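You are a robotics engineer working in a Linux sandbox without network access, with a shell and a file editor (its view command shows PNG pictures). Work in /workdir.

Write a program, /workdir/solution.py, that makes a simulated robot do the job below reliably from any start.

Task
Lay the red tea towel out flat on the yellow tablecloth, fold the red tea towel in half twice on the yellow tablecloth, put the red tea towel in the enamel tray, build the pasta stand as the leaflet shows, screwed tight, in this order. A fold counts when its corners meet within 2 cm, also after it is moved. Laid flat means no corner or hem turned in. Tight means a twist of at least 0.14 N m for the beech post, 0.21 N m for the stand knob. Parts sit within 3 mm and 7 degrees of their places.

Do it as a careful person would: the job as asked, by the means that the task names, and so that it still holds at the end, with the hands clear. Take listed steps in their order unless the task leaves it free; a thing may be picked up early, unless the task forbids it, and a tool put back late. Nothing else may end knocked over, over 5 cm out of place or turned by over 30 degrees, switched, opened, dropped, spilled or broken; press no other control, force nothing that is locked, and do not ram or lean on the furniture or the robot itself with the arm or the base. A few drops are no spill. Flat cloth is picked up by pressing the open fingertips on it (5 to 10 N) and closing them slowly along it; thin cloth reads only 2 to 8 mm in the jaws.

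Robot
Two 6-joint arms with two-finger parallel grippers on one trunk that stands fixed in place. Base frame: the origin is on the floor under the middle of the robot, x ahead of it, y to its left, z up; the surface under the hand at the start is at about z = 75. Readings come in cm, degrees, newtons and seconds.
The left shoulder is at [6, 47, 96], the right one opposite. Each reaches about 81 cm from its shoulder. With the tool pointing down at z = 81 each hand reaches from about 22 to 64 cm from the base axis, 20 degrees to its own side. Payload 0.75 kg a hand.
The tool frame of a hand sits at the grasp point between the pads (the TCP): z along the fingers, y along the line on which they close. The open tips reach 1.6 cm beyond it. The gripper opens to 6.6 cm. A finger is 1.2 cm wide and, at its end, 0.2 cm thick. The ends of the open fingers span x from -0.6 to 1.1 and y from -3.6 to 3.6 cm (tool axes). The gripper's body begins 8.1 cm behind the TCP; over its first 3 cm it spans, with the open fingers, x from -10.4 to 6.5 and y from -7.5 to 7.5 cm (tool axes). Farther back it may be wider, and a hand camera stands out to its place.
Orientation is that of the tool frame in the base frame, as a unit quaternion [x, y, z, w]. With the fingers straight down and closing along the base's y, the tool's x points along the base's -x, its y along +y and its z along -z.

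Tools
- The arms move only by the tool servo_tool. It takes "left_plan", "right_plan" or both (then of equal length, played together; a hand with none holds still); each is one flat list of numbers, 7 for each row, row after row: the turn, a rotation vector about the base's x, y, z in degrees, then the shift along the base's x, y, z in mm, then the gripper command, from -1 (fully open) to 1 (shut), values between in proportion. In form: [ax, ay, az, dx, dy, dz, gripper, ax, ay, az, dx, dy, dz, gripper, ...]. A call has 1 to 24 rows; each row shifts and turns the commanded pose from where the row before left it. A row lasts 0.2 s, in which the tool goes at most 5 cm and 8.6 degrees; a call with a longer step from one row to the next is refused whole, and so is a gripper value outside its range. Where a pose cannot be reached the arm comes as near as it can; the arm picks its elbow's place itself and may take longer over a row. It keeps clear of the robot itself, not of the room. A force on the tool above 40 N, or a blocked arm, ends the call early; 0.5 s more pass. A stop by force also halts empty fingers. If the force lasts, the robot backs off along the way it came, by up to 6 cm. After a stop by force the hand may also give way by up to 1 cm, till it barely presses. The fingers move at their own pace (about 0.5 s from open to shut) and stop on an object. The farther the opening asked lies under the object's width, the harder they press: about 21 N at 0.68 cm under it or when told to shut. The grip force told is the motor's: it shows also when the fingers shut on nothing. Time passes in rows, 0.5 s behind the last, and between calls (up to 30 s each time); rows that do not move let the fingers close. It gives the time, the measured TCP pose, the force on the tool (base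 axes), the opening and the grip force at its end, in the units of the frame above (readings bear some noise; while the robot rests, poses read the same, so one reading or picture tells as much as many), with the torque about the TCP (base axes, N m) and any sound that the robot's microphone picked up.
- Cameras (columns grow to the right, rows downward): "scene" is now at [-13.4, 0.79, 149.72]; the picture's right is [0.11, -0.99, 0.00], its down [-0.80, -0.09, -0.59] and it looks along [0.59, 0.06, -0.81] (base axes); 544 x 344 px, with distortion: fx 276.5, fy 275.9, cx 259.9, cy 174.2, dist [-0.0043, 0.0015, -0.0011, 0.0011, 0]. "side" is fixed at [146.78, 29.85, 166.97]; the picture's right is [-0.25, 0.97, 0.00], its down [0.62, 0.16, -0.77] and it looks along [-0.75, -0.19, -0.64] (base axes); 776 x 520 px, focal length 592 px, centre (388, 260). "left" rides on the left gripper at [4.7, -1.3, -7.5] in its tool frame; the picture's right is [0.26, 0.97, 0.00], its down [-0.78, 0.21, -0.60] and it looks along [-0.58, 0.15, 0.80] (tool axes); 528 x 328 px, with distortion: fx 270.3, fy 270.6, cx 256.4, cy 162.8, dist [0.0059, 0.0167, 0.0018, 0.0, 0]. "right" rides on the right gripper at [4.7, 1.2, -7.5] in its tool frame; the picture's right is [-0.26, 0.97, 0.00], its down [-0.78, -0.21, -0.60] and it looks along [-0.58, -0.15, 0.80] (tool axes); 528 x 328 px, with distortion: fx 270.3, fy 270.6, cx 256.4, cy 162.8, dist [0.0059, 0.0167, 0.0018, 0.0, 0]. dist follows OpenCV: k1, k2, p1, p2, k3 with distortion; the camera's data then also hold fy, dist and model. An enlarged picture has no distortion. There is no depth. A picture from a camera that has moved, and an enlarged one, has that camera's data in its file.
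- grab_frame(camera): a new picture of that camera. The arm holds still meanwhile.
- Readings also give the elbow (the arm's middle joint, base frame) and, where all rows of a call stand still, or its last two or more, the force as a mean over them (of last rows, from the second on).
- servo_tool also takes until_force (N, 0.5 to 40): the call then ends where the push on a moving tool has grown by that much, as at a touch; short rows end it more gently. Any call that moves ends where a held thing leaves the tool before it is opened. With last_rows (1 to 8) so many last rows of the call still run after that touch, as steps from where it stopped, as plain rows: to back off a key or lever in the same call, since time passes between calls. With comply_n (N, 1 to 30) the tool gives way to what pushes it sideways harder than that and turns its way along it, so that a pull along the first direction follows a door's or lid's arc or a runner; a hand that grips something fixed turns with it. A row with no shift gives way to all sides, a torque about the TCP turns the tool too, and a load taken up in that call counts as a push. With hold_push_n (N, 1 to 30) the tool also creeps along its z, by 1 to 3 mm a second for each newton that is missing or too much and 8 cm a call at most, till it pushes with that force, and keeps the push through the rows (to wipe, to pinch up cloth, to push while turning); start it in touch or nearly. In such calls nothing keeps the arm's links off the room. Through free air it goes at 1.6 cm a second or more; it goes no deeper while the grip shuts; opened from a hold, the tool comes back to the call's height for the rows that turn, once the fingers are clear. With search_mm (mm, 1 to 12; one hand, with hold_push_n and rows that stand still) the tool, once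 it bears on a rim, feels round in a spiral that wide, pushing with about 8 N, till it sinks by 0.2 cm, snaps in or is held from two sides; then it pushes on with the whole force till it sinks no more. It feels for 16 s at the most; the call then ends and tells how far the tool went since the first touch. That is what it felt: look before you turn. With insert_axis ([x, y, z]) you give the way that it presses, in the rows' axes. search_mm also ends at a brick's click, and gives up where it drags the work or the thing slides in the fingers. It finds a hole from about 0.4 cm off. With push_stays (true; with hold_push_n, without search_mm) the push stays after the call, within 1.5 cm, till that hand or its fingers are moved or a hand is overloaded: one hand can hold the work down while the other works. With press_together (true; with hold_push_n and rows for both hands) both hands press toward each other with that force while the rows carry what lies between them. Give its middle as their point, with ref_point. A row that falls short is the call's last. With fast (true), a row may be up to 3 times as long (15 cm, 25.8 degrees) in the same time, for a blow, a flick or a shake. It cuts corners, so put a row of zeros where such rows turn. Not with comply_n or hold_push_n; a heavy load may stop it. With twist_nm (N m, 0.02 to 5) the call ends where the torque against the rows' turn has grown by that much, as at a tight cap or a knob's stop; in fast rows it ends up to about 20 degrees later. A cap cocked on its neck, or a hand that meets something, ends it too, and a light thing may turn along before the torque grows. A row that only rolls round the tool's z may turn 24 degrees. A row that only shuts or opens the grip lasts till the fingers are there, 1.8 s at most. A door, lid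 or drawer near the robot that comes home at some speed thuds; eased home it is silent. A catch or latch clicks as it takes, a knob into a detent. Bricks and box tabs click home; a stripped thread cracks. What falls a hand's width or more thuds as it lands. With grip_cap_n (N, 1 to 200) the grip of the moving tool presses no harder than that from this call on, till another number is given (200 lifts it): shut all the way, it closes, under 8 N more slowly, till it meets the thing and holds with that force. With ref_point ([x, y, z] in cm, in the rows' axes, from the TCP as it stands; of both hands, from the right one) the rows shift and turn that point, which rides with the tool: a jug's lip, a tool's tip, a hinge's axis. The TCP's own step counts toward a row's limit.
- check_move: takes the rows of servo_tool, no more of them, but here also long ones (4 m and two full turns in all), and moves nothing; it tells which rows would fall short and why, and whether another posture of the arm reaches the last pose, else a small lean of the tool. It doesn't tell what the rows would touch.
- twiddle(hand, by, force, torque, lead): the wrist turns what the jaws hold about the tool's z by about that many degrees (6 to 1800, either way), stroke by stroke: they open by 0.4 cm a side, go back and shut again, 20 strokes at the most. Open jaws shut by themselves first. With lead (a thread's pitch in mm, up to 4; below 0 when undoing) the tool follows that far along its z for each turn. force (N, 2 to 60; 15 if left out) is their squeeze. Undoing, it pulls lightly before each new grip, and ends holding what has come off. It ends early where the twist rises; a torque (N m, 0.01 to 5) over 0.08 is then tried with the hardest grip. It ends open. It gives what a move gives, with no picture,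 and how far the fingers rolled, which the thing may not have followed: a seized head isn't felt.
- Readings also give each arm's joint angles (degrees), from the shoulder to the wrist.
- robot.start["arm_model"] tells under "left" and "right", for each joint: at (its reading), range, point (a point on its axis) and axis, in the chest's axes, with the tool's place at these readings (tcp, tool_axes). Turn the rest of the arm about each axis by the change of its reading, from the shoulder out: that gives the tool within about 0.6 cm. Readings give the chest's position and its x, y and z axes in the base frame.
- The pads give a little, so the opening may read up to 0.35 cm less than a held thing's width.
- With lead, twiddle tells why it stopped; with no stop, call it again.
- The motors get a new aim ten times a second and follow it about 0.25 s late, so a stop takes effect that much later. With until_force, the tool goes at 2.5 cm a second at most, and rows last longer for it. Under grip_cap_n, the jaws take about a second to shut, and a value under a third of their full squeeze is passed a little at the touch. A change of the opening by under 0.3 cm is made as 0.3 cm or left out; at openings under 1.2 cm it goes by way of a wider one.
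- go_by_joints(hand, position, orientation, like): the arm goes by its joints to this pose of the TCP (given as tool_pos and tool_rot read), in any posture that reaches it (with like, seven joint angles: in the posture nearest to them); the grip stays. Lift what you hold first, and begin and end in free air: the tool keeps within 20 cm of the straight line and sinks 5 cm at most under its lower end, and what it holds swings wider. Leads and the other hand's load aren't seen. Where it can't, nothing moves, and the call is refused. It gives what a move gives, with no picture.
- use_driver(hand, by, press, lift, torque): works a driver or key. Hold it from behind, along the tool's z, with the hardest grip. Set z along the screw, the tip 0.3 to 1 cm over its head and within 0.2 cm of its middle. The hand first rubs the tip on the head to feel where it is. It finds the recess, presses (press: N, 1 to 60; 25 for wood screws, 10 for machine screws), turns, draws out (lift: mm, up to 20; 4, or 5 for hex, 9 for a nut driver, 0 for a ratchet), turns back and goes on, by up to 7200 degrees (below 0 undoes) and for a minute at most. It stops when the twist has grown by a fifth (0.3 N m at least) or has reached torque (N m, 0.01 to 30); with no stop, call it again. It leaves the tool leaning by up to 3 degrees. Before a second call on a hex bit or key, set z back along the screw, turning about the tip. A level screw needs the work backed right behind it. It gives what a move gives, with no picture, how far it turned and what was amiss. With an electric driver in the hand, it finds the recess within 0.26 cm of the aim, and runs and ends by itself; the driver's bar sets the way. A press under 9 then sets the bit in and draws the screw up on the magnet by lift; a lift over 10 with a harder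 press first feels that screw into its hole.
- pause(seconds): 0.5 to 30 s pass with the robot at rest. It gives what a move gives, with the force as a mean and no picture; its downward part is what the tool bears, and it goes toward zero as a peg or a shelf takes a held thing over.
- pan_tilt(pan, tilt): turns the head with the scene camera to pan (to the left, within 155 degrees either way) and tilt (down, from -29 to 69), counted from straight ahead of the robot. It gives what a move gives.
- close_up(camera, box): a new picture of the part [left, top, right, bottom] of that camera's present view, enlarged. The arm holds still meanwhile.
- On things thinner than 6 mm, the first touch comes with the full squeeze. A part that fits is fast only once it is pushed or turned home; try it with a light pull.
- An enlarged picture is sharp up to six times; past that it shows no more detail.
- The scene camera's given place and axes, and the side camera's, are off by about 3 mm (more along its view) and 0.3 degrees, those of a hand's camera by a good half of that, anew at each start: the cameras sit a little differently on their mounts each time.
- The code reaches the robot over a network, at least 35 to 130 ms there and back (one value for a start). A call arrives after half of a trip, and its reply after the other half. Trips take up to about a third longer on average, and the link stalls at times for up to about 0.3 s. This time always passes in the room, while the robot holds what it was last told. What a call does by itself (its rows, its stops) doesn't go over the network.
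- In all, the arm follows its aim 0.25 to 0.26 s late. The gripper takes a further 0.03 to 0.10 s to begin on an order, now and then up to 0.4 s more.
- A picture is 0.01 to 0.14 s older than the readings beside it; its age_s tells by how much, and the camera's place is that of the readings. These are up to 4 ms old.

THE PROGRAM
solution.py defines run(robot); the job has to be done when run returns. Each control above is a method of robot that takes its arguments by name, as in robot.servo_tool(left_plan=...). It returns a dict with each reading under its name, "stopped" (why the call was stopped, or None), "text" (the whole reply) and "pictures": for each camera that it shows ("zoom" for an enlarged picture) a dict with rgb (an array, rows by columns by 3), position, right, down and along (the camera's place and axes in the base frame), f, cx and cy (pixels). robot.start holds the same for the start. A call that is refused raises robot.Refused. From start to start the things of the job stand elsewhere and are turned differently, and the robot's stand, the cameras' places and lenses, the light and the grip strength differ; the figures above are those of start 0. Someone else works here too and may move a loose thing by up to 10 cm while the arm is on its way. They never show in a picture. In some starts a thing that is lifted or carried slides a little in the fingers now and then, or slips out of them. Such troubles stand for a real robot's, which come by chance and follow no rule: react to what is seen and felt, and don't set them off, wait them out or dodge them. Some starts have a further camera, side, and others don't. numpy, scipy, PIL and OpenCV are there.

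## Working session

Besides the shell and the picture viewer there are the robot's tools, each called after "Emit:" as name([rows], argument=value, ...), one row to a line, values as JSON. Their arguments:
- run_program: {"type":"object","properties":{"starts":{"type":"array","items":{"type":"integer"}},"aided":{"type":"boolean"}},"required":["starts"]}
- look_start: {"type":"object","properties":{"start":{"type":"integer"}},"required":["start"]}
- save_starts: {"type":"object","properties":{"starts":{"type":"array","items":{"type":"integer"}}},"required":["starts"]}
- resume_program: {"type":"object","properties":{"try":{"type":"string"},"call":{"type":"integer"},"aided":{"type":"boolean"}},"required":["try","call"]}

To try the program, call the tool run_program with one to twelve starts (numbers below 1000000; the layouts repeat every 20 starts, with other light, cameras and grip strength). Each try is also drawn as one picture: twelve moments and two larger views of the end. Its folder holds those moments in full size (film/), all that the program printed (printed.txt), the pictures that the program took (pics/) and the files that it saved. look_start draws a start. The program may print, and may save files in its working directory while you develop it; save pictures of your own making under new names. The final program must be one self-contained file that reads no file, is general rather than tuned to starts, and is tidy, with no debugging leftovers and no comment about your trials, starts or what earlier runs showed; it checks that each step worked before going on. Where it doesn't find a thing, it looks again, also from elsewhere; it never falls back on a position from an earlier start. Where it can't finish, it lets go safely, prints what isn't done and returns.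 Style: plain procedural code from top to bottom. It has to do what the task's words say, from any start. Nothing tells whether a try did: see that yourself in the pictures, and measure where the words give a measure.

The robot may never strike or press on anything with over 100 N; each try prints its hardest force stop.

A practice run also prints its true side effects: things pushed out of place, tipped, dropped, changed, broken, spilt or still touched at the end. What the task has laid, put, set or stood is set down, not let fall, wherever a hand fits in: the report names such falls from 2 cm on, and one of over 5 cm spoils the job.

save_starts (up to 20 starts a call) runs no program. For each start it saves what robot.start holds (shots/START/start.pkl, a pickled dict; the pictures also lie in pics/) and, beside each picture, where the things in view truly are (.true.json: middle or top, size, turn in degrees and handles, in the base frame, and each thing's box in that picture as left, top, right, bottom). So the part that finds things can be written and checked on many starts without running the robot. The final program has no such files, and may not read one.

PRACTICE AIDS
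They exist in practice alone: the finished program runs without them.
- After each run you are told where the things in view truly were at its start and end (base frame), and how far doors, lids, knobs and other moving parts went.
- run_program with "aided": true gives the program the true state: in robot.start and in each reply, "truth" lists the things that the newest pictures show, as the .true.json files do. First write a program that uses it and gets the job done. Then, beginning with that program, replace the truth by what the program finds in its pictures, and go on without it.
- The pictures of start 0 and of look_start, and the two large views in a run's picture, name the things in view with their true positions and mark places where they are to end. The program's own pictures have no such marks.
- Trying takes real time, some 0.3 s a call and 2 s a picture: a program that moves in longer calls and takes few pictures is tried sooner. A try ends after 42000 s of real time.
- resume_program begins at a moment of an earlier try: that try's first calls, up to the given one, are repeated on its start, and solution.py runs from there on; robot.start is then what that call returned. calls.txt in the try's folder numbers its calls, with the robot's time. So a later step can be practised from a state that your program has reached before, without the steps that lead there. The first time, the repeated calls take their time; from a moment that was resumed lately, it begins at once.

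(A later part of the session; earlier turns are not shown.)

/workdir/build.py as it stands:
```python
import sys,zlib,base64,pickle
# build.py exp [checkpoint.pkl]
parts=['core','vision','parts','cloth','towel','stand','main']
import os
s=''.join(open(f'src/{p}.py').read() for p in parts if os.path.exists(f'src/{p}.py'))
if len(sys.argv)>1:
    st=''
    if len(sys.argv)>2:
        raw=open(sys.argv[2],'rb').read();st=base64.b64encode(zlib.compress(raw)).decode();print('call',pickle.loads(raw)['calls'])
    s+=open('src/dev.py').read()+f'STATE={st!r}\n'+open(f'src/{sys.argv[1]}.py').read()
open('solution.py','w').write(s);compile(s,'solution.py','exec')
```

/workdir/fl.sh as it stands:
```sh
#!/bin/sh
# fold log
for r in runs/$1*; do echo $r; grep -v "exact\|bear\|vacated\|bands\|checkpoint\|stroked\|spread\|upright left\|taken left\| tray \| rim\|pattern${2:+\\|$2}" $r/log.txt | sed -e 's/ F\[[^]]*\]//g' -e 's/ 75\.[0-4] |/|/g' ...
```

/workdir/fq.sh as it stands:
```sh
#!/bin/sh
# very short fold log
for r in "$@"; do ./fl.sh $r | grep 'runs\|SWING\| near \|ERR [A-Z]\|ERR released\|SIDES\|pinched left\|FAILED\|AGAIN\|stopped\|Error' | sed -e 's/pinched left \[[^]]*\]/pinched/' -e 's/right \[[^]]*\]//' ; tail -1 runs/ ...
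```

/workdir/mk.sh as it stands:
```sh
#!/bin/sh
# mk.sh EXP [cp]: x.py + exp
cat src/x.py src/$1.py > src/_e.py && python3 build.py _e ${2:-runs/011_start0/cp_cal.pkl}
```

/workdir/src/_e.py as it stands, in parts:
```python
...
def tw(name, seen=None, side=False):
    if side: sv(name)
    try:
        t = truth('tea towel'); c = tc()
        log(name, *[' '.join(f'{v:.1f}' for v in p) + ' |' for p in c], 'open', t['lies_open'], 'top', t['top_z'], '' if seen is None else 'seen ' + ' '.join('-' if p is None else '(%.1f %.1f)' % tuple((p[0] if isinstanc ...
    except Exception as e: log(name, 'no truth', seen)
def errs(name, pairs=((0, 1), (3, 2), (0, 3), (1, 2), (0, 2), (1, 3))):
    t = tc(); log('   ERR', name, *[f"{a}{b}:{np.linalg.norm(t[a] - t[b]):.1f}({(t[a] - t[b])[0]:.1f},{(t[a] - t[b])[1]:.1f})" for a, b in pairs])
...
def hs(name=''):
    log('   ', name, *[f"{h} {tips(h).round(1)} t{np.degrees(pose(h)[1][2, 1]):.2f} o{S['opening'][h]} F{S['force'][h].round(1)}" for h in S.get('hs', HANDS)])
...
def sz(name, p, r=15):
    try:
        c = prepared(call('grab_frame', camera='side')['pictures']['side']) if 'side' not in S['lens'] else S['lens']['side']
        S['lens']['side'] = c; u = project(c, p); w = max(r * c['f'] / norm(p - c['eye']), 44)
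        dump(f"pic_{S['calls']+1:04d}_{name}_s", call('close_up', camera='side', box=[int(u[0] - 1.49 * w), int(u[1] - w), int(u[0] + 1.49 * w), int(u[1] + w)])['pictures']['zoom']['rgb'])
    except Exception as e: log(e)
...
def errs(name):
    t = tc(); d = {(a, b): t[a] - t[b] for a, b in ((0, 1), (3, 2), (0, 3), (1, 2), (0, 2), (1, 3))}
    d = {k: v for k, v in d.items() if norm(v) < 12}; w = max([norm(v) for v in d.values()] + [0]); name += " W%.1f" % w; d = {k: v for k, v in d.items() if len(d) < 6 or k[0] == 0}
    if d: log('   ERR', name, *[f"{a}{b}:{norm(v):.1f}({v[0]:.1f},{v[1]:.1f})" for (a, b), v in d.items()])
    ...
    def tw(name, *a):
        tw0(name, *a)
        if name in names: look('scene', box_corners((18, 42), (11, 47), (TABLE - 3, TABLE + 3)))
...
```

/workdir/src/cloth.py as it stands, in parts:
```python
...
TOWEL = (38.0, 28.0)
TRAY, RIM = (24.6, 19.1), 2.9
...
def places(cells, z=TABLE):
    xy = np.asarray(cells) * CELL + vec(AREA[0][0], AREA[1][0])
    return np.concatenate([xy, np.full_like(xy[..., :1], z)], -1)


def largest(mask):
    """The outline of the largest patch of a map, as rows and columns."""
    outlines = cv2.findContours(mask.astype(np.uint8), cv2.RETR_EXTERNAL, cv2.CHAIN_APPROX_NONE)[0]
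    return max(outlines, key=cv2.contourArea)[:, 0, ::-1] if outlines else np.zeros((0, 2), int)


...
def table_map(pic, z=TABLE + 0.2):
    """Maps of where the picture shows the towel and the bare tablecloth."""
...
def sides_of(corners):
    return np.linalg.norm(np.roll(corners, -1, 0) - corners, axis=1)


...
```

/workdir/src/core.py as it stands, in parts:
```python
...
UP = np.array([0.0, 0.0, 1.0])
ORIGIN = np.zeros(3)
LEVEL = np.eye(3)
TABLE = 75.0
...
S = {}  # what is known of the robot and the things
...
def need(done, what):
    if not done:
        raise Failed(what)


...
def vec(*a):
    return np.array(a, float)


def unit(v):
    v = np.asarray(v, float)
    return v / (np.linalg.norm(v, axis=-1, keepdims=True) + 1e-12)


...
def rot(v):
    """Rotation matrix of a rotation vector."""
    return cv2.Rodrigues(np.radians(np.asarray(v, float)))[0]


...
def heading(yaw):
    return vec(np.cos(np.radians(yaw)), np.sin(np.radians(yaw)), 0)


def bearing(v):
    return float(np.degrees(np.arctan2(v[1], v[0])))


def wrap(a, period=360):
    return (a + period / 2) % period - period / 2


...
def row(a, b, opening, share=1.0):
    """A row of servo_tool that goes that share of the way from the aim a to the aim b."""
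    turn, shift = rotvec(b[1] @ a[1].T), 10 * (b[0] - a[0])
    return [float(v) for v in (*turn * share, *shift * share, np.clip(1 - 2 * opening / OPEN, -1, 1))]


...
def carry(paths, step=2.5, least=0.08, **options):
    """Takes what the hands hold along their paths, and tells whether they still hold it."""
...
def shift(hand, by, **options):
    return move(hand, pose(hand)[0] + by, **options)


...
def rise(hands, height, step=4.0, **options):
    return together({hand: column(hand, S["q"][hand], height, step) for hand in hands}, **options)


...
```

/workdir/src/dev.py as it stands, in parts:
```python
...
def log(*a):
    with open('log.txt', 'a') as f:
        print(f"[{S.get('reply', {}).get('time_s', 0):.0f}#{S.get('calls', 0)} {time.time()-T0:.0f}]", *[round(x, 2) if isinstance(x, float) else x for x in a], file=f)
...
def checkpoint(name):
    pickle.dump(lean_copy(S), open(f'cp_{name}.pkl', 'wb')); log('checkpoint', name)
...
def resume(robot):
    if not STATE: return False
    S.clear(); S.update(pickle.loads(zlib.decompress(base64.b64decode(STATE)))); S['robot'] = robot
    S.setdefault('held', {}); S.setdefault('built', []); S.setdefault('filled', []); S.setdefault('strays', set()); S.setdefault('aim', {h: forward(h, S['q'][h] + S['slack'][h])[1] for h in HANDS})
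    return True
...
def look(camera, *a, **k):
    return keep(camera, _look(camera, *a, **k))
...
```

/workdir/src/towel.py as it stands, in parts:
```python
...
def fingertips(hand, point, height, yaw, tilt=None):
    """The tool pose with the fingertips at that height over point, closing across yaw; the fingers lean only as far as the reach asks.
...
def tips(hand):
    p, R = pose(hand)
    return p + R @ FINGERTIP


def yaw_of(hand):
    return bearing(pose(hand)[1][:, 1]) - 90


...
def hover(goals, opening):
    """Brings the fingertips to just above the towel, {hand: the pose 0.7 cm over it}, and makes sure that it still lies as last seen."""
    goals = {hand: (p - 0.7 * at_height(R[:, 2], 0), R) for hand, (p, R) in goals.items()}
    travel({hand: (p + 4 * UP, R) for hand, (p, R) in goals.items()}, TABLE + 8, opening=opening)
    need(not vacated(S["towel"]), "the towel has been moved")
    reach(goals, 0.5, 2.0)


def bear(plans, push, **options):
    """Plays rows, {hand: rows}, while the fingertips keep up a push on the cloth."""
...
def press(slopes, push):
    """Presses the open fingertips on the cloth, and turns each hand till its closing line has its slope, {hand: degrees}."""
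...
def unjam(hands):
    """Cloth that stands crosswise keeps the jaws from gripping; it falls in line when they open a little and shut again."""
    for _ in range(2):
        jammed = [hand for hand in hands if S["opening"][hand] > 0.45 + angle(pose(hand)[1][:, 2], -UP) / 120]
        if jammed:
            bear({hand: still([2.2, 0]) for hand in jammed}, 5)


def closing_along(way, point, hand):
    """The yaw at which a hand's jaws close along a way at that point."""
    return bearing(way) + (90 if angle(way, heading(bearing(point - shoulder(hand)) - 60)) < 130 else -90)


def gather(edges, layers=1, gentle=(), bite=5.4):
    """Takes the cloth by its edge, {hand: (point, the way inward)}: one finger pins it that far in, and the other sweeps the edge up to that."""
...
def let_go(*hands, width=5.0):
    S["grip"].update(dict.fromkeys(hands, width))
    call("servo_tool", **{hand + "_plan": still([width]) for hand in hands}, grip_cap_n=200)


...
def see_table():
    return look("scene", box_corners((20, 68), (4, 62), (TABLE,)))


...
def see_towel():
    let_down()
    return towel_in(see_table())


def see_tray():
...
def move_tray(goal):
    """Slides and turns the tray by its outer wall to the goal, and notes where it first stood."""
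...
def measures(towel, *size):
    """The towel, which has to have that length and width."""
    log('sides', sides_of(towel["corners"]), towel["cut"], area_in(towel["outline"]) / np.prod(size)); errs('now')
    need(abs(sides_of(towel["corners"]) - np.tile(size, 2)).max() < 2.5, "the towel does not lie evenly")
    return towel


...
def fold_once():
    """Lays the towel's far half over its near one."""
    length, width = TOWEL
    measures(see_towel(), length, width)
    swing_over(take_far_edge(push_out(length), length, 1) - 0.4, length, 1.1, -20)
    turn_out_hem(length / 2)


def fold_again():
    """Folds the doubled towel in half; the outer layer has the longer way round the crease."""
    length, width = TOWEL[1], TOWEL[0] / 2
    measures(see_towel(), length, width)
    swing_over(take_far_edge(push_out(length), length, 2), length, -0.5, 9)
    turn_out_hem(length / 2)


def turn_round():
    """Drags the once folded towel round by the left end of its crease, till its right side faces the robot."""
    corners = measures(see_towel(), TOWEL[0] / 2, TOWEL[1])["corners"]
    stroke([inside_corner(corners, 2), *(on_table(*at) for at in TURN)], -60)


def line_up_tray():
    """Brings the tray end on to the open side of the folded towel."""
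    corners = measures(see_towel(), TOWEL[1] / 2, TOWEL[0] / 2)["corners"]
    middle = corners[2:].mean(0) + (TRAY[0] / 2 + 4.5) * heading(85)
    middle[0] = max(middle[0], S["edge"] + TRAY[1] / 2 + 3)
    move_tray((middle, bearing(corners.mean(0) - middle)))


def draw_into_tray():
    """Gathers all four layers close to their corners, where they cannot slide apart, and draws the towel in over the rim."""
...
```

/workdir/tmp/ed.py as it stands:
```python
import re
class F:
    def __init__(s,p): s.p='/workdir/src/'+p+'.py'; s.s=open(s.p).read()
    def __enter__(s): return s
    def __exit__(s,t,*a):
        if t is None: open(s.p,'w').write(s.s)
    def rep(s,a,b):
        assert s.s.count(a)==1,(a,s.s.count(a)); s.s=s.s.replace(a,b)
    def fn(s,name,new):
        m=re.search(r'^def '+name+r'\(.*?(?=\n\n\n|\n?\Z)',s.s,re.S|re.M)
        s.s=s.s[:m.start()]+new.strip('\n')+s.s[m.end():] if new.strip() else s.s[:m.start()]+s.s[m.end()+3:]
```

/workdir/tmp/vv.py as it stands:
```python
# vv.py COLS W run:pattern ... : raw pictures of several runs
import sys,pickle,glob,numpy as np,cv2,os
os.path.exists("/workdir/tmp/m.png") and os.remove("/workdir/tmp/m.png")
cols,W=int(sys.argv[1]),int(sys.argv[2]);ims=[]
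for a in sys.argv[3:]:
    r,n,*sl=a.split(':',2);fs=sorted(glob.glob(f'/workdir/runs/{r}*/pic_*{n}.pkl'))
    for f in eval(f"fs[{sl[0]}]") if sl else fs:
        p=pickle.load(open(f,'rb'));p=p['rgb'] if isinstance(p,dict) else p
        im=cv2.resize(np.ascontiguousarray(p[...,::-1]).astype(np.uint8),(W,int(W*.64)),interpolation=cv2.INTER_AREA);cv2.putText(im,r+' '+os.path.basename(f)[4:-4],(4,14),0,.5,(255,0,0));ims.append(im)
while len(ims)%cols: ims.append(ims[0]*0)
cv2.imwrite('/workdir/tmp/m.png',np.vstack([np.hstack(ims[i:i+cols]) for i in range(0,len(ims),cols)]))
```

```bash
cd /workdir && cat src/cloth.py; grep -h 'ERR' runs/125*/log.txt | head -4 | cut -c1-200
```

```text
# ---------------------------------------------------------------- seeing the towel

AREA, CELL = ((16, 80), (-2, 76)), 0.2
TOWEL = (38.0, 28.0)
TRAY, RIM = (24.6, 19.1), 2.9


def disc(radius):
    n = 2 * int(round(radius / CELL)) + 1
    return cv2.getStructuringElement(cv2.MORPH_ELLIPSE, (n, n))


def cells(points):
    """Rows and columns in a map of the area."""
    return (np.asarray(points)[..., :2] - vec(AREA[0][0], AREA[1][0])) / CELL


def places(cells, z=TABLE):
    xy = np.asarray(cells) * CELL + vec(AREA[0][0], AREA[1][0])
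    return np.concatenate([xy, np.full_like(xy[..., :1], z)], -1)


def largest(mask):
    """The outline of the largest patch of a map, as rows and columns."""
    outlines = cv2.findContours(mask.astype(np.uint8), cv2.RETR_EXTERNAL, cv2.CHAIN_APPROX_NONE)[0]
    return max(outlines, key=cv2.contourArea)[:, 0, ::-1] if outlines else np.zeros((0, 2), int)


def filled(outline, like):
    return cv2.fillPoly(np.zeros(like.shape[:2], np.uint8), [np.round(outline[:, ::-1]).astype(np.int32)], 1) > 0


def tints(rgb, shown):
    """How much redder, bluer and lighter than the tablecloth each place is."""
    r, g, b = np.log(cv2.GaussianBlur(rgb.astype(np.float32) + 6, (0, 0), 0.7)).transpose(2, 0, 1)
    yellow = shown & (r - g < 0.35) & (g - b > 0.2) & (r > 4.7)
    return [c - np.median(c[yellow if yellow.any() else shown]) for c in (r - g, b - g, r)]


def table_map(pic, z=TABLE + 0.2):
    """Maps of where the picture shows the towel and the bare tablecloth."""
    rgb, _, shown = top_view(pic, z, CELL, AREA)
    redder, bluer, lighter = tints(rgb, shown)
    red = shown & (redder > 0.3) & (bluer > 0.12) & (lighter > -1.1)
    checks = largest(cv2.morphologyEx(red.astype(np.uint8), cv2.MORPH_CLOSE, disc(1.3)))
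    towel = np.zeros_like(red)
    if len(checks) > 40:
        core = filled(checks, red)
        near = cv2.dilate(core.astype(np.uint8), disc(1.8)) > 0
        usual = np.median(bluer[core])
        pale = (bluer > 0.55 * usual) & (bluer < usual + 0.09) & (lighter > -0.33)
        towel = filled(largest(cv2.morphologyEx((core | near & pale).astype(np.uint8), cv2.MORPH_OPEN, disc(0.2))), red)
    bare = shown & (abs(redder) < 0.2) & (bluer < 0.13 + 0.25 * np.minimum(lighter, 0))
    return dict(towel=towel, bare=bare, shown=shown, rgb=rgb, tints=(redder, bluer, lighter))


def four_corners(outline):
    """The four points of an outline that span the most of it, counter-clockwise from above."""
    hull = outline[ConvexHull(outline).vertices].astype(float)
    gap = hull[None] - hull[:, None]
    side = gap[:, :, None, 0] * gap[:, None, :, 1] - gap[:, :, None, 1] * gap[:, None, :, 0]
    a, c = np.unravel_index(np.argmax(side.max(2) - side.min(2)), side.shape[:2])
    return hull[[a, side[a, c].argmin(), c, side[a, c].argmax()]]


def corner_at(outline, guess, a, b):
    """The corner near guess whose edges leave it along a and b, and how much of its tip is missing; or None."""
    near = outline[np.linalg.norm(outline - guess, axis=1) < 10]
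    if len(near) < 30:
        return None
    tip, sides = near[np.argmin(near @ (a + b))], []
    for along, inward in ((a, b), (b, a)):
        far, off = (outline - tip) @ along, (outline - tip) @ inward
        on = (far > 3) & (far < 8) & (abs(off) < 3)
        if on.sum() < 12:
            return None
        slope, first = np.polyfit(far[on], off[on], 1)
        sides.append((tip + first * inward, along + slope * inward))
    (p, u), (q, v) = sides
    corner = p + u * np.linalg.lstsq(np.c_[u, -v], q - p, rcond=None)[0][0]
    return corner, np.linalg.norm(near - corner, axis=1).min()


def sharp_corners(outline, corners):
    """The corners of a four-sided outline more exactly, and the most that is missing of their tips."""
    found = [corner_at(outline, corners[k], unit(corners[k - 1] - corners[k]), unit(corners[k - 3] - corners[k])) or (corners[k], 9.0) for k in range(4)]
    return np.array([p if cut < 2 else corner for (p, cut), corner in zip(found, corners)]), max(cut for _, cut in found)


def sides_of(corners):
    return np.linalg.norm(np.roll(corners, -1, 0) - corners, axis=1)


def free_area(m):
    """Where the table begins along x, and where the board with the stand's parts ends along y."""
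    _, bluer, lighter = m["tints"]
    seen = m["shown"] & ~(cv2.dilate(m["towel"].astype(np.uint8), disc(1.0)) > 0)
    found = []
    for axis, tint, box in ((0, lighter, ((17, 8), (30, 60))), (1, lighter / 3 - bluer, ((30, -1), (56, 20)))):
        (top, left), (bottom, right) = cells(box).astype(int)
        steps = np.ma.masked_array(cv2.Sobel(cv2.GaussianBlur(tint, (0, 0), 1.5), -1, axis, 1 - axis), ~seen)[top:bottom, left:right]
        found.append(box[0][axis] + CELL * np.argmax(steps.filled(0).mean(1 - axis)) + 0.3)
    return found


def rim_near(blue, outline):
    """How well the tray's rim fits the blue places round that outline, and the tray's middle and the way its length points."""
    box = cv2.boxPoints(cv2.minAreaRect(outline.astype(np.float32)))
    best = at_height(places(box.mean(0)), TABLE), wrap(bearing(max(box[1] - box[0], box[2] - box[1], key=norm)) + 45, 180) - 45
    for step in (0.5, 0.15):
        line = np.arange(-6, 7) * step
        tries = [(best[0] + vec(x, y, 0), best[1] + 2 * a) for x in line for y in line for a in line[::2]]
        scores = sample(cv2.GaussianBlur(blue, (0, 0), 0.8 * step / CELL), cells([border(*t, TRAY, 2) for t in tries])[..., ::-1]).mean(1)
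        best = tries[np.argmax(scores)]
    return scores.max(), best


def tray_in(pic):
    """The middle of the tray, empty or with the towel in it, and the way its length points; or None."""
    m = table_map(pic, TABLE + RIM)
    redder, bluer, lighter = m["tints"]
    white = m["shown"] & (bluer > 0.2) & (redder < 0.02) & (lighter > -0.45) & ~m["towel"]
    found = [(0.04, None)]
    for dish in (white.astype(np.uint8), cv2.morphologyEx((white | m["towel"]).astype(np.uint8), cv2.MORPH_CLOSE, disc(1.5))):
        outline = largest(cv2.morphologyEx(dish, cv2.MORPH_OPEN, disc(1.5)))
        if len(outline) > 200 and (filled(outline, white) & white).sum() > 60 / CELL ** 2:
            blue = bluer - redder - np.median((bluer - redder)[filled(outline, white) & white])
            found.append(rim_near(np.clip(blue, 0, 0.2) * ~m["towel"], outline))
    log('rim', [round(float(f[0]), 3) for f in found])
    return max(found, key=lambda f: f[0])[1]


def rectangle(middle, yaw, size):
    """Corners counter-clockwise from the near right one."""
    return middle + np.array([a * size[0] * heading(yaw) + b * size[1] * heading(yaw + 90) for a, b in ((-1, -1), (1, -1), (1, 1), (-1, 1))]) / 2


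def border(middle, yaw, size, gap=0.0):
    """Points along the sides of a rectangle, but not within gap of its corners."""
    corners = rectangle(middle, yaw, size)
    ends = [(a + gap * unit(b - a), b - gap * unit(b - a)) for a, b in zip(corners, np.roll(corners, -1, 0))]
    return np.vstack([np.linspace(a, b, 14) for a, b in ends])


def stripes(pic, edge, way, length):
    """How pale and how blue five bands are, at each mm of that length from the line between two points on."""
    start = at_height(edge[0], TABLE + 0.2) + np.outer(np.linspace(0.04, 0.96, 100), edge[1] - edge[0])
    grid = start + np.arange(0, length, 0.1)[:, None, None] * way
    r, g, b = np.log(sample(pic["rgb"].astype(np.float32) + 6, project(pic, grid))).reshape(len(grid), 5, -1, 3).mean(2).T
    return g - r, b - g


def pattern_of(towel):
    """The towel's pattern in five bands, each from its far edge to its near one."""
    c = towel["corners"]
    way = unit(c[0] + c[3] - c[1] - c[2])
    pattern = []
    for pale, blue in zip(*stripes(towel["pic"], c[1:3] - 3 * way, way, sides_of(c)[::2].max() + 6)):
        off = np.r_[np.flatnonzero(blue < (blue[:8].mean() + np.median(blue)) / 2), 0, len(blue)]
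        pattern.append(pale[off[off < 80].max() + 1:off[off > len(blue) - 80].min()].copy())
    log('pattern', [len(band) for band in pattern])
    return pattern


def place_in(pattern, piece, guess):
    """Where, near guess, a piece of the pattern begins at the right and at the left side."""
    found = {}
    for band, beside in ((2, None), (1, 2), (0, 1), (3, 2), (4, 3)):
        match = cv2.matchTemplate(pattern[band].copy(), piece[band].copy(), cv2.TM_CCOEFF_NORMED).ravel()
        found[band] = 0.1 * np.argmax(match - 0.1 * (0.1 * np.arange(len(match)) - found.get(beside, guess)) ** 2)
    log('bands', vec(*[found[k] for k in range(5)]), 'guess', guess)
    return vec(found[0], found[4])
[499#291 43]    ERR turned 01:0.7(-0.3,0.3,-0.5) 32:1.4(0.0,1.2,0.7) 03:1.9(-1.2,-0.8,-1.2) 12:0.9(-0.9,0.1,0.0) 02:1.4(-1.2,0.4,-0.5) 13:1.6(-0.9,-1.1,-0.7)
[509#296 64]    ERR gathered 01:0.4(-0.1,0.3,-0.3) 32:1.7(0.1,1.4,1.0) 03:1.8(-1.0,-0.6,-1.4) 12:0.9(-0.8,0.5,-0.1) 02:1.3(-0.9,0.8,-0.4) 13:1.7(-0.9,-0.9,-1.1)
[513#297 80]    ERR carried 01:1.2(0.5,-1.1,-0.2) 32:2.7(-1.1,1.1,2.2) 03:4.0(0.7,-2.7,-2.8) 12:1.1(-0.9,-0.5,-0.4) 02:1.8(-0.4,-1.6,-0.6) 13:3.1(0.2,-1.6,-2.6)
[516#298 92]    ERR carried 01:1.8(1.0,-1.5,-0.4) 32:2.8(-1.8,1.9,0.9) 03:4.7(1.9,-4.1,-1.4) 12:1.1(-0.9,-0.7,-0.1) 02:2.3(0.1,-2.2,-0.5) 13:2.9(0.9,-2.6,-1.0)
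```

```bash
cd /workdir && cp src/towel.py tmp/towel_138.py && python3 - <<'E'
import sys; sys.path.append('tmp')
from ed import F
with F('cloth') as f:
    f.rep("key=norm)) + 45, 180) - 45", "key=norm)) - 45, 180) + 45")
with F('towel') as f:
    f.rep("""        steps = zip(*(np.linspace(a, b, 7) for a, b in zip(tray, goal)))
""", """        middle, yaw = min(tray, goal, key=lambda at: at[0][1])
        clear = vec(middle[0], (tray[0][1] + goal[0][1]) / 2, TABLE), yaw
        steps = zip(*([*np.linspace(a, b, 5), *np.linspace(b, c, 5)[1:]] for a, b, c in zip(tray, clear, goal)))
""")
    f.rep('''"""Slides and turns the tray by its outer wall to the goal, and notes where it first stood."""''', '''"""Slides the tray by its wall to the goal, turning it where it is farthest from the board, and notes where it first stood."""''')
    f.fn('line_up_tray', '''def line_up_tray():
    """Brings the tray's long side up to the crease of the folded towel."""
    corners = measures(see_towel(), TOWEL[1] / 2, TOWEL[0] / 2)["corners"]
    move_tray((vec(corners[:, 0].max() + 4 + TRAY[1] / 2, max(corners[1:3, 1].mean(), S["board"] + TRAY[0] / 2 + 1), TABLE), 90))
''')
    f.fn('draw_into_tray', '''def draw_into_tray(bite=5.7, high=6, end=0.5):
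    """Gathers the folded towel by the middle of its crease and draws it in over the rim."""
    corners, (middle, yaw) = see_towel()["corners"], see_tray()
    out, ahead = np.cross(unit(corners[2] - corners[1]), UP), heading(yaw - 90)
    errs('START')
    gather({"left": (corners[1:3].mean(0), -out)}, 4, bite=bite)
    hs('pinched')
    unjam(["left"])
    hs('pinched'); errs('GATHERED'); sz('g', tips('left'), 11)
    start, held = tips("left"), yaw_of("left")
    turned = held + wrap(bearing(ahead) - bearing(out))
    up = [(start + 0.5 * out, 2, held), (middle - 15 * ahead, high, turned)]
    over = [(middle + by * ahead, height, turned) for by, height in ((-5, high), (end - 1.5, high - 1.5), (end, 2.4))]
    for path in (up, over[:1], over[1:]):
        need(carry({"left": [fingertips("left", *at) for at in path]}, 1.2), "the towel slipped from the hand")
        hs('carried'); tw('carried'); errs('CARRIED'); sz('c', tips('left') - 3 * UP, 12)
    let_go("left", width=3.5)
    shift("left", 1.5 * ahead + UP, rest=0)
    middle, yaw = see_tray()
    outline = places(largest(table_map(see_table(), TABLE + 1)["towel"]))
    tw('in'); errs('IN'); sz('in', middle, 13); log(abs((outline - middle) @ rot(yaw * UP)).max(0))
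    need(len(outline) and (abs((outline - middle) @ rot(yaw * UP))[:, :2] < vec(*TRAY) / 2 + 1).all(), "the towel is not in the tray")
''')
E
cat > src/e55.py <<'E'
def run(robot):
    resume(robot); S['hs'] = ['left']
    try: line_up_tray(); checkpoint('lined'); draw_into_tray()
    except Failed as e: log('FAILED', e)
E
cat > fc.sh <<'E'
#!/bin/sh
for r in "$@"; do ./fs.sh $r | grep 'runs\|pressed \[\|pinched \[\|ERR [A-Z]\| in \| pat \|FAILED\|stopped\|Error' ; done
E
cat fs.sh; ./mk.sh e55 runs/133_start3/cp_fold2.pkl
```

```text
#!/bin/sh
# shortest fold log
./fl.sh $1 'slide\| seen \| sides \|ERR now\| lean \|shut left\|ERR drawn\|drawn left\| out ' | sed -e 's/left //' -e 's/right //'
call 261
```

Emit:
resume_program(try="133_start3", call=261, aided=true)

```text
start 3: the program ran to its end; ended at 521 s after 36 calls; force stops 0; side effects: towel tray was pushed out of place; picture: runs/139_start3/film.png
truly, at the start (base frame, cm): red tea towel middle [46.3, 26.5, 75.9], its own corners [[29.9, 33.9, 75.1], [28.1, 20.8, 75.1], [63.4, 20.1, 75.1], [61.7, 34.9, 75.1]], 51% lying open; yellow tablecloth top [58.6, 16.1, 75.0], turned -90.0 degrees; towel tray top [41.3, 52.3, 75.4], turned -93.0 degrees; marble foot middle [50.1, 3.1, 77.6], turned -90.0 degrees; walnut hub middle [34.6, 5.1, 77.0], turned -90.0 degrees; brass washer middle [49.1, -12.9, 76.9], turned -90.0 degrees; drying rod middle [36.1, -2.4, 77.1], turned -90.0 degrees; drying rod middle [36.1, -6.2, 77.1], turned -90.0 degrees; drying rod middle [36.1, -10.0, 77.1], turned -90.0 degrees; drying rod middle [36.1, -13.8, 77.1], turned -90.0 degrees; drying rod middle [36.1, -17.6, 77.1], turned -90.0 degrees; drying rod middle [36.1, -21.4, 77.1], turned -90.0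 degrees; drying rod middle [36.1, -25.2, 77.1], turned -90.0 degrees; drying rod middle [36.1, -29.0, 77.1], turned -90.0 degrees; beech post middle [55.6, -17.8, 77.7], turned 0.0 degrees; stand knob middle [49.1, -20.9, 77.4], turned -90.0 degrees
truly, at the end (base frame, cm): red tea towel middle [49.6, 26.0, 76.0], its own corners [[43.8, 35.6, 76.2], [42.9, 34.3, 75.5], [42.9, 34.3, 75.7], [42.2, 34.5, 77.1]], 26% lying open; yellow tablecloth top [58.6, 16.1, 75.0], turned -90.0 degrees; towel tray top [51.8, 26.6, 75.4], turned 2.0 degrees; marble foot middle [50.1, 3.1, 77.6], turned -90.0 degrees; walnut hub middle [37.7, 4.6, 77.0], turned -91.0 degrees; brass washer middle [49.1, -12.9, 76.9], turned -90.0 degrees; drying rod middle [36.1, -2.4, 77.1], turned -90.0 degrees; drying rod middle [36.1, -6.2, 77.1], turned -90.0 degrees; drying rod middle [36.1, -10.0, 77.1], turned -90.0 degrees; drying rod middle [36.1, -13.8, 77.1], turned -90.0 degrees; drying rod middle [36.1, -17.6, 77.1], turned -90.0 degrees; drying rod middle [36.1, -21.4, 77.1], turned -90.0 degrees; drying rod middle [36.1, -25.2, 77.1], turned -90.0 degrees; drying rod middle [36.1, -29.0, 77.1], turned -90.0 degrees; beech post middle [55.6, -17.8, 77.7], turned 0.0 degrees; stand knob middle [49.1, -20.9, 77.4], turned -90.0 degrees
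```

```bash
cd /workdir && ./fc.sh 139; python3 tmp/vv.py 3 520 139:_s 139:scene:-1:
```

```text
runs/139_start3
#274 ERR START W2.1 01:0.2(0.0,0.1,-0.2) 03:1.4(-0.7,-0.4,-1.1) 02:1.4(1.3,-0.2,-0.5)
#279 pressed [34.6 22.7 75. ] o6.6
#280 pinched [31.7 22.9 75.1] o0.81
#282 pinched [31.3 22.9 75.1] o0.69
#282 ERR GATHERED W1.7 01:0.2(0.1,0.1,-0.2) 03:0.6(-0.3,-0.2,-0.5) 02:1.5(1.4,-0.3,-0.5)
#285 ERR CARRIED W2.0 01:0.1(0.1,0.0,-0.1) 03:1.1(-0.3,-0.9,-0.5) 02:1.5(1.5,-0.2,-0.2)
#287 ERR CARRIED W2.0 01:0.2(0.1,0.1,-0.2) 03:1.4(-0.3,-1.0,-1.0) 02:1.2(1.2,-0.1,0.0)
#289 ERR CARRIED W2.1 01:0.3(0.0,0.1,-0.3) 03:1.7(-0.9,-1.2,-0.8) 02:1.7(0.8,-0.1,-1.5)
#296 in 43.3 34.5 75.5|43.3 34.5 75.7|42.6 34.8 77.1|44.2 35.9 76.2| 
#296 ERR IN W2.1 01:0.2(0.0,0.0,-0.2) 03:1.7(-0.9,-1.3,-0.7) 02:1.8(0.7,-0.2,-1.6)
```

View /workdir/tmp/m.png

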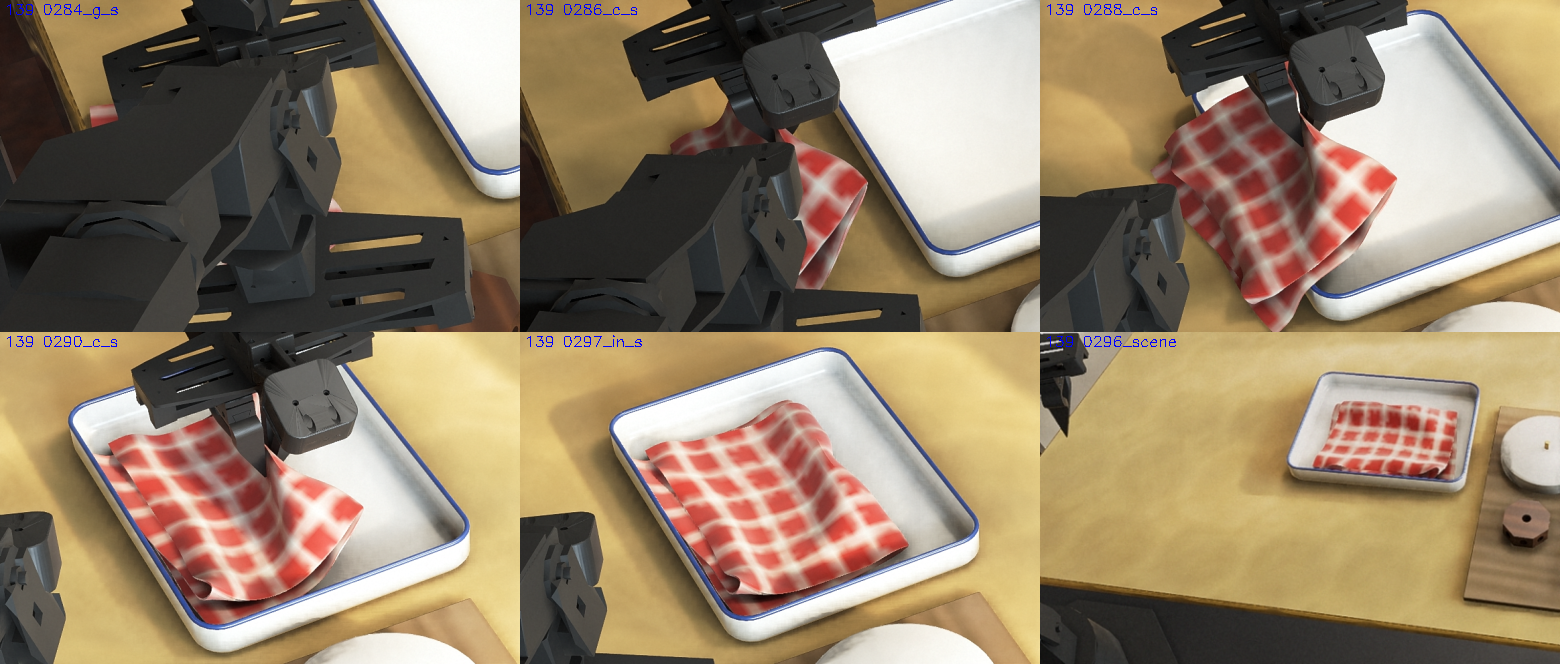

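```bash
cd /workdir && python3 - <<'E'
import sys; sys.path.append('tmp')
from ed import F
with F('towel') as f:
    f.rep("high=6, end=0.5", "high=6, end=2")
    f.rep("; sz('g', tips('left'), 11)", "")
    f.rep("; sz('c', tips('left') - 3 * UP, 12)", "")
    f.rep("for path in (up, over[:1], over[1:]):", "for path in (up, over):")
E
cat > src/e56.py <<'E'
LIMIT = 1500
def run(robot):
    resume(robot); S["board"] += np.random.uniform(-0.05, 0.05)
    try:
        fold_once(); c = see_towel()['corners']; errs('F1'); log('SIDES', sides_of(c)); checkpoint('fold1')
        turn_round(); c = see_towel()['corners']; errs('TURNED'); checkpoint('turned')
        fold_again(); c = see_towel()['corners']; errs('F2'); log('SIDES', sides_of(c)); checkpoint('fold2')
        line_up_tray(); draw_into_tray()
    except Failed as e: log('FAILED', e)
E
cat src/e34.py; ./mk.sh e56 runs/076_start3/cp_flat.pkl
```

```text
LIMIT = 1200
def run(robot):
    resume(robot); S["board"] += np.random.uniform(-0.05, 0.05)
    try:
        fold_once(); c = see_towel()['corners']; errs('F1'); log('SIDES', sides_of(c)); checkpoint('fold1')
        turn_round(); c = see_towel()['corners']; errs('TURNED'); checkpoint('turned')
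        fold_again(); c = see_towel()['corners']; errs('F2'); log('SIDES', sides_of(c)); checkpoint('fold2')
    except Failed as e: log('FAILED', e)
call 127
```

Emit:
resume_program(try="076_start3", call=127, aided=true)

```text
start 3: the program ran to its end; ended at 520 s after 163 calls; force stops 0; side effects: towel tray was pushed out of place; picture: runs/140_start3/film.png
truly, at the start (base frame, cm): red tea towel middle [46.3, 26.5, 75.9], its own corners [[29.9, 33.9, 75.1], [28.1, 20.8, 75.1], [63.4, 20.1, 75.1], [61.7, 34.9, 75.1]], 51% lying open; yellow tablecloth top [58.6, 16.1, 75.0], turned -90.0 degrees; towel tray top [41.3, 52.3, 75.4], turned -93.0 degrees; marble foot middle [50.1, 3.1, 77.6], turned -90.0 degrees; walnut hub middle [34.6, 5.1, 77.0], turned -90.0 degrees; brass washer middle [49.1, -12.9, 76.9], turned -90.0 degrees; drying rod middle [36.1, -2.4, 77.1], turned -90.0 degrees; drying rod middle [36.1, -6.2, 77.1], turned -90.0 degrees; drying rod middle [36.1, -10.0, 77.1], turned -90.0 degrees; drying rod middle [36.1, -13.8, 77.1], turned -90.0 degrees; drying rod middle [36.1, -17.6, 77.1], turned -90.0 degrees; drying rod middle [36.1, -21.4, 77.1], turned -90.0 degrees; drying rod middle [36.1, -25.2, 77.1], turned -90.0 degrees; drying rod middle [36.1, -29.0, 77.1], turned -90.0 degrees; beech post middle [55.6, -17.8, 77.7], turned 0.0 degrees; stand knob middle [49.1, -20.9, 77.4], turned -90.0 degrees
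truly, at the end (base frame, cm): red tea towel middle [50.2, 26.4, 76.1], its own corners [[46.2, 37.3, 75.9], [44.7, 35.6, 75.5], [45.2, 35.8, 75.6], [44.3, 35.8, 76.6]], 26% lying open; yellow tablecloth top [58.6, 16.1, 75.0], turned -90.0 degrees; towel tray top [51.6, 26.6, 75.4], turned 2.0 degrees; marble foot middle [50.1, 3.1, 77.6], turned -90.0 degrees; walnut hub middle [34.6, 5.1, 77.0], turned -90.0 degrees; brass washer middle [49.1, -12.9, 76.9], turned -90.0 degrees; drying rod middle [36.1, -2.4, 77.1], turned -90.0 degrees; drying rod middle [36.1, -6.2, 77.1], turned -90.0 degrees; drying rod middle [36.1, -10.0, 77.1], turned -90.0 degrees; drying rod middle [36.1, -13.8, 77.1], turned -90.0 degrees; drying rod middle [36.1, -17.6, 77.1], turned -90.0 degrees; drying rod middle [36.1, -21.4, 77.1], turned -90.0 degrees; drying rod middle [36.1, -25.2, 77.1], turned -90.0 degrees; drying rod middle [36.1, -29.0, 77.1], turned -90.0 degrees; beech post middle [55.6, -17.8, 77.7], turned 0.0 degrees; stand knob middle [49.1, -20.9, 77.4], turned -90.0 degrees
```

```bash
cd /workdir && ./fq.sh 140
```

```text
runs/140_start3
#153 pinched o0.24  o0.48
#158 near [23.51 14.67 25.1 42.06] span 21.93
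#161 SWING [13. 13.] edge [0.49 0.56] excess [0.16 0.16] along [5.45 5.59]
#164 ERR released W7.5 01:7.5(-7.5,0.3,-0.2) 32:6.8(-6.6,1.4,-0.7)
#172 ERR released W7.6 01:7.6(-7.6,0.1,-0.3) 32:6.8(-6.6,1.3,-0.7)
#181 ERR F1 W2.3 01:2.3(0.2,0.2,-2.3) 32:1.0(-0.6,0.5,-0.7)
#181 SIDES [16.66 27.57 17.6 27.91]
#193 ERR TURNED W1.2 01:1.2(-0.2,0.7,-1.0) 32:0.8(0.2,0.7,-0.3)
#238 pinched o0.45  o0.45
#243 near [23.91 16.07 28.49 33.71] span 13.24
#246 SWING [8. 8.] edge [ 0.13 -0.05] excess [0.85 0.23] along [5.9 5.97]
#248 SWING [9.55 8.42] edge [0.1 0.05] excess [ 0.52 -0.11] along [4.47 5.55]
#251 ERR released W3.0 01:0.5(0.2,0.4,-0.1) 03:1.6(-1.3,-0.3,-0.9) 02:2.1(1.6,0.4,-1.3)
#261 ERR F2 W2.4 01:0.4(-0.2,0.3,-0.2) 03:1.3(-0.8,-0.7,-0.8) 02:1.8(1.2,0.6,-1.2)
#261 SIDES [13.63 18.12 14.59 19.34]
#274 ERR START W2.4 01:0.4(-0.2,0.3,-0.2) 03:1.3(-0.8,-0.7,-0.8) 02:1.8(1.2,0.6,-1.2)
#280 pinched o0.36  o0.0
#280 pinched o0.36  o0.0
#280 ERR GATHERED W3.0 01:0.4(0.3,0.2,-0.1) 03:1.1(-0.9,-0.6,-0.2) 02:2.1(1.8,0.4,-0.9)
#281 ERR CARRIED W2.4 01:0.2(0.1,0.1,-0.1) 03:1.3(-1.0,0.5,-0.7) 02:1.4(1.3,0.0,-0.4)
#282 ERR CARRIED W2.3 01:0.5(-0.5,-0.2,-0.1) 03:1.8(-1.6,-0.7,-0.3) 02:1.2(0.4,0.0,-1.1)
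#288 ERR IN W2.5 01:0.5(-0.5,-0.2,-0.1) 03:2.3(-1.5,-1.7,-0.4) 02:1.2(0.4,-0.2,-1.1)
[519#290 531
```

```bash
cd /workdir && cat > src/e57.py <<'E'
def jog(slope, inset=0.7, wide=4.4, by=1.8, skew=20):
    c = see_towel()['corners']; u, v = unit(c[2] - c[3]), unit(c[0] - c[3])
    errs('BEFORE'); tw('before', c)
    pin, inward = c[3] + inset * u + 3.3 * v, rot(skew * UP) @ u
    goal = fingertips('left', pin + (wide / 2 + 0.15) * inward, 0.7, closing_along(inward, pin, 'left'), 0)
    hover({'left': (goal[0] + 0.9 * UP, goal[1])}, wide)
    press({'left': slope * np.sign(goal[1][:, 1] @ inward)}, 6); hs('pressed'); errs('PRESSED %g' % slope); tw('pressed'); look('left')
    openings = np.linspace(wide, wide - by, 5)
    bear({'left': sum((row((ORIGIN, LEVEL), (-(a - b) / 2 * inward, LEVEL), b) for a, b in zip(openings, openings[1:])), [])}, 6)
    S['grip']['left'] = openings[-1]
    hs('pinched'); errs('JOGGED'); tw('jogged'); look('left')
    rise(['left'], TABLE + 5, rest=0)
def run(robot):
    resume(robot); S['hs'] = ['left']
    try:
        for slope in (11, 7, 4): jog(slope)
        t = see_towel(); errs('J'); log(sides_of(t['corners'])); checkpoint('fold2')
    except Failed as e: log('FAILED', e)
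E
./mk.sh e57 runs/133_start3/cp_fold2.pkl
```

```text
call 261
```

Emit:
resume_program(try="133_start3", call=261, aided=true)

```text
start 3: the program ran to its end; ended at 507 s after 38 calls; force stops 0; side effects: towel tray was pushed out of place; picture: runs/141_start3/film.png
truly, at the start (base frame, cm): red tea towel middle [46.3, 26.5, 75.9], its own corners [[29.9, 33.9, 75.1], [28.1, 20.8, 75.1], [63.4, 20.1, 75.1], [61.7, 34.9, 75.1]], 51% lying open; yellow tablecloth top [58.6, 16.1, 75.0], turned -90.0 degrees; towel tray top [41.3, 52.3, 75.4], turned -93.0 degrees; marble foot middle [50.1, 3.1, 77.6], turned -90.0 degrees; walnut hub middle [34.6, 5.1, 77.0], turned -90.0 degrees; brass washer middle [49.1, -12.9, 76.9], turned -90.0 degrees; drying rod middle [36.1, -2.4, 77.1], turned -90.0 degrees; drying rod middle [36.1, -6.2, 77.1], turned -90.0 degrees; drying rod middle [36.1, -10.0, 77.1], turned -90.0 degrees; drying rod middle [36.1, -13.8, 77.1], turned -90.0 degrees; drying rod middle [36.1, -17.6, 77.1], turned -90.0 degrees; drying rod middle [36.1, -21.4, 77.1], turned -90.0 degrees; drying rod middle [36.1, -25.2, 77.1], turned -90.0 degrees; drying rod middle [36.1, -29.0, 77.1], turned -90.0 degrees; beech post middle [55.6, -17.8, 77.7], turned 0.0 degrees; stand knob middle [49.1, -20.9, 77.4], turned -90.0 degrees
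truly, at the end (base frame, cm): red tea towel middle [30.4, 23.2, 75.5], its own corners [[25.1, 33.2, 76.1], [25.7, 32.9, 75.1], [25.6, 32.7, 75.2], [24.3, 33.1, 75.3]], 28% lying open; yellow tablecloth top [58.6, 16.1, 75.0], turned -90.0 degrees; towel tray top [46.1, 59.1, 75.4], turned -91.0 degrees; marble foot middle [50.1, 3.1, 77.6], turned -90.0 degrees; walnut hub middle [37.7, 4.6, 77.0], turned -91.0 degrees; brass washer middle [49.1, -12.9, 76.9], turned -90.0 degrees; drying rod middle [36.1, -2.4, 77.1], turned -90.0 degrees; drying rod middle [36.1, -6.2, 77.1], turned -90.0 degrees; drying rod middle [36.1, -10.0, 77.1], turned -90.0 degrees; drying rod middle [36.1, -13.8, 77.1], turned -90.0 degrees; drying rod middle [36.1, -17.6, 77.1], turned -90.0 degrees; drying rod middle [36.1, -21.4, 77.1], turned -90.0 degrees; drying rod middle [36.1, -25.2, 77.1], turned -90.0 degrees; drying rod middle [36.1, -29.0, 77.1], turned -90.0 degrees; beech post middle [55.6, -17.8, 77.7], turned 0.0 degrees; stand knob middle [49.1, -20.9, 77.4], turned -90.0 degrees
```

```bash
cd /workdir && ./fs.sh 141 | cut -c1-150; python3 tmp/vv.py 3 520 141:left
```

```text
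runs/141_start3
#262 ERR BEFORE W2.1 01:0.2(0.0,0.1,-0.2) 03:1.4(-0.7,-0.4,-1.1) 02:1.4(1.3,-0.2,-0.5)
#269 pressed [26.6 31. 75.8] o4.41
#269 ERR PRESSED 11 W2.1 01:0.2(0.0,0.1,-0.2) 03:1.4(-0.7,-0.4,-1.1) 02:1.4(1.3,-0.2,-0.4)
#269 pressed 25.4 32.9| 25.4 32.8| 24.1 33.0 75.5|26.1 33.2 76.2| 
#271 stopped: servo_tool stopped in row 1 (hand): the arm was blocked (arm near the robot's body); the commanded pose is now the measured one
#271 pinched [26.6 31. 75.8] o3.93
#271 ERR JOGGED W2.1 01:0.2(0.0,0.0,-0.2) 03:1.4(-0.7,-0.4,-1.2) 02:1.3(1.2,-0.2,-0.4)
#271 jogged 25.4 32.9| 25.4 32.9| 24.2 33.0 75.5|26.1 33.2 76.3| 
#275 ERR BEFORE W2.0 01:0.2(0.0,0.1,-0.2) 03:1.7(-0.4,-0.3,-1.6) 02:1.4(1.3,-0.2,-0.5)
#282 pressed [26.7 31. 75.4] o4.44
#282 ERR PRESSED 7 W1.8 01:0.2(-0.1,0.1,-0.1) 03:1.5(-0.4,-0.3,-1.4) 02:1.3(1.2,-0.1,-0.5)
#282 pressed 25.4 32.9| 25.5 32.8| 24.2 33.0 75.6|25.8 33.1 76.5| 
#284 stopped: servo_tool stopped in row 1 (hand): the arm was blocked (arm near the robot's body); the commanded pose is now the measured one
#284 pinched [26.7 31. 75.5] o3.99
#284 ERR JOGGED W1.8 01:0.1(0.0,0.1,-0.1) 03:1.4(-0.2,-0.3,-1.4) 02:1.4(1.3,0.0,-0.5)
#284 jogged 25.7 33.0| 25.7 32.9| 24.4 33.0 75.6|25.9 33.2 76.5| 
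#288 ERR BEFORE W1.8 01:0.2(0.0,0.1,-0.2) 03:1.5(-0.1,-0.3,-1.5) 02:1.4(1.3,-0.2,-0.4)
#293 pressed [27.1 30.6 75.3] o4.38
#293 ERR PRESSED 4 W1.7 01:0.1(0.0,0.1,-0.1) 03:1.3(0.0,-0.3,-1.3) 02:1.3(1.3,-0.2,-0.2)
#293 pressed 26.2 33.1| 26.2 33.0| 24.9 33.4| 26.2 33.5 76.4| 
#295 pinched [26.7 30.5 75.2] o2.58
#295 ERR JOGGED W1.5 01:0.2(0.1,0.1,-0.1) 03:1.5(0.1,-0.1,-1.5) 02:1.4(1.1,-0.1,-0.9)
#295 jogged 26.3 33.0| 26.2 33.0| 25.2 33.1 76.0|26.2 33.1 76.6| 
#299 ERR J W1.4 01:0.2(0.1,0.2,-0.1) 03:1.2(0.6,-0.3,-1.0) 02:1.4(1.4,-0.2,-0.2)
#299 [14.29 18.7 14.48 18.69]
```

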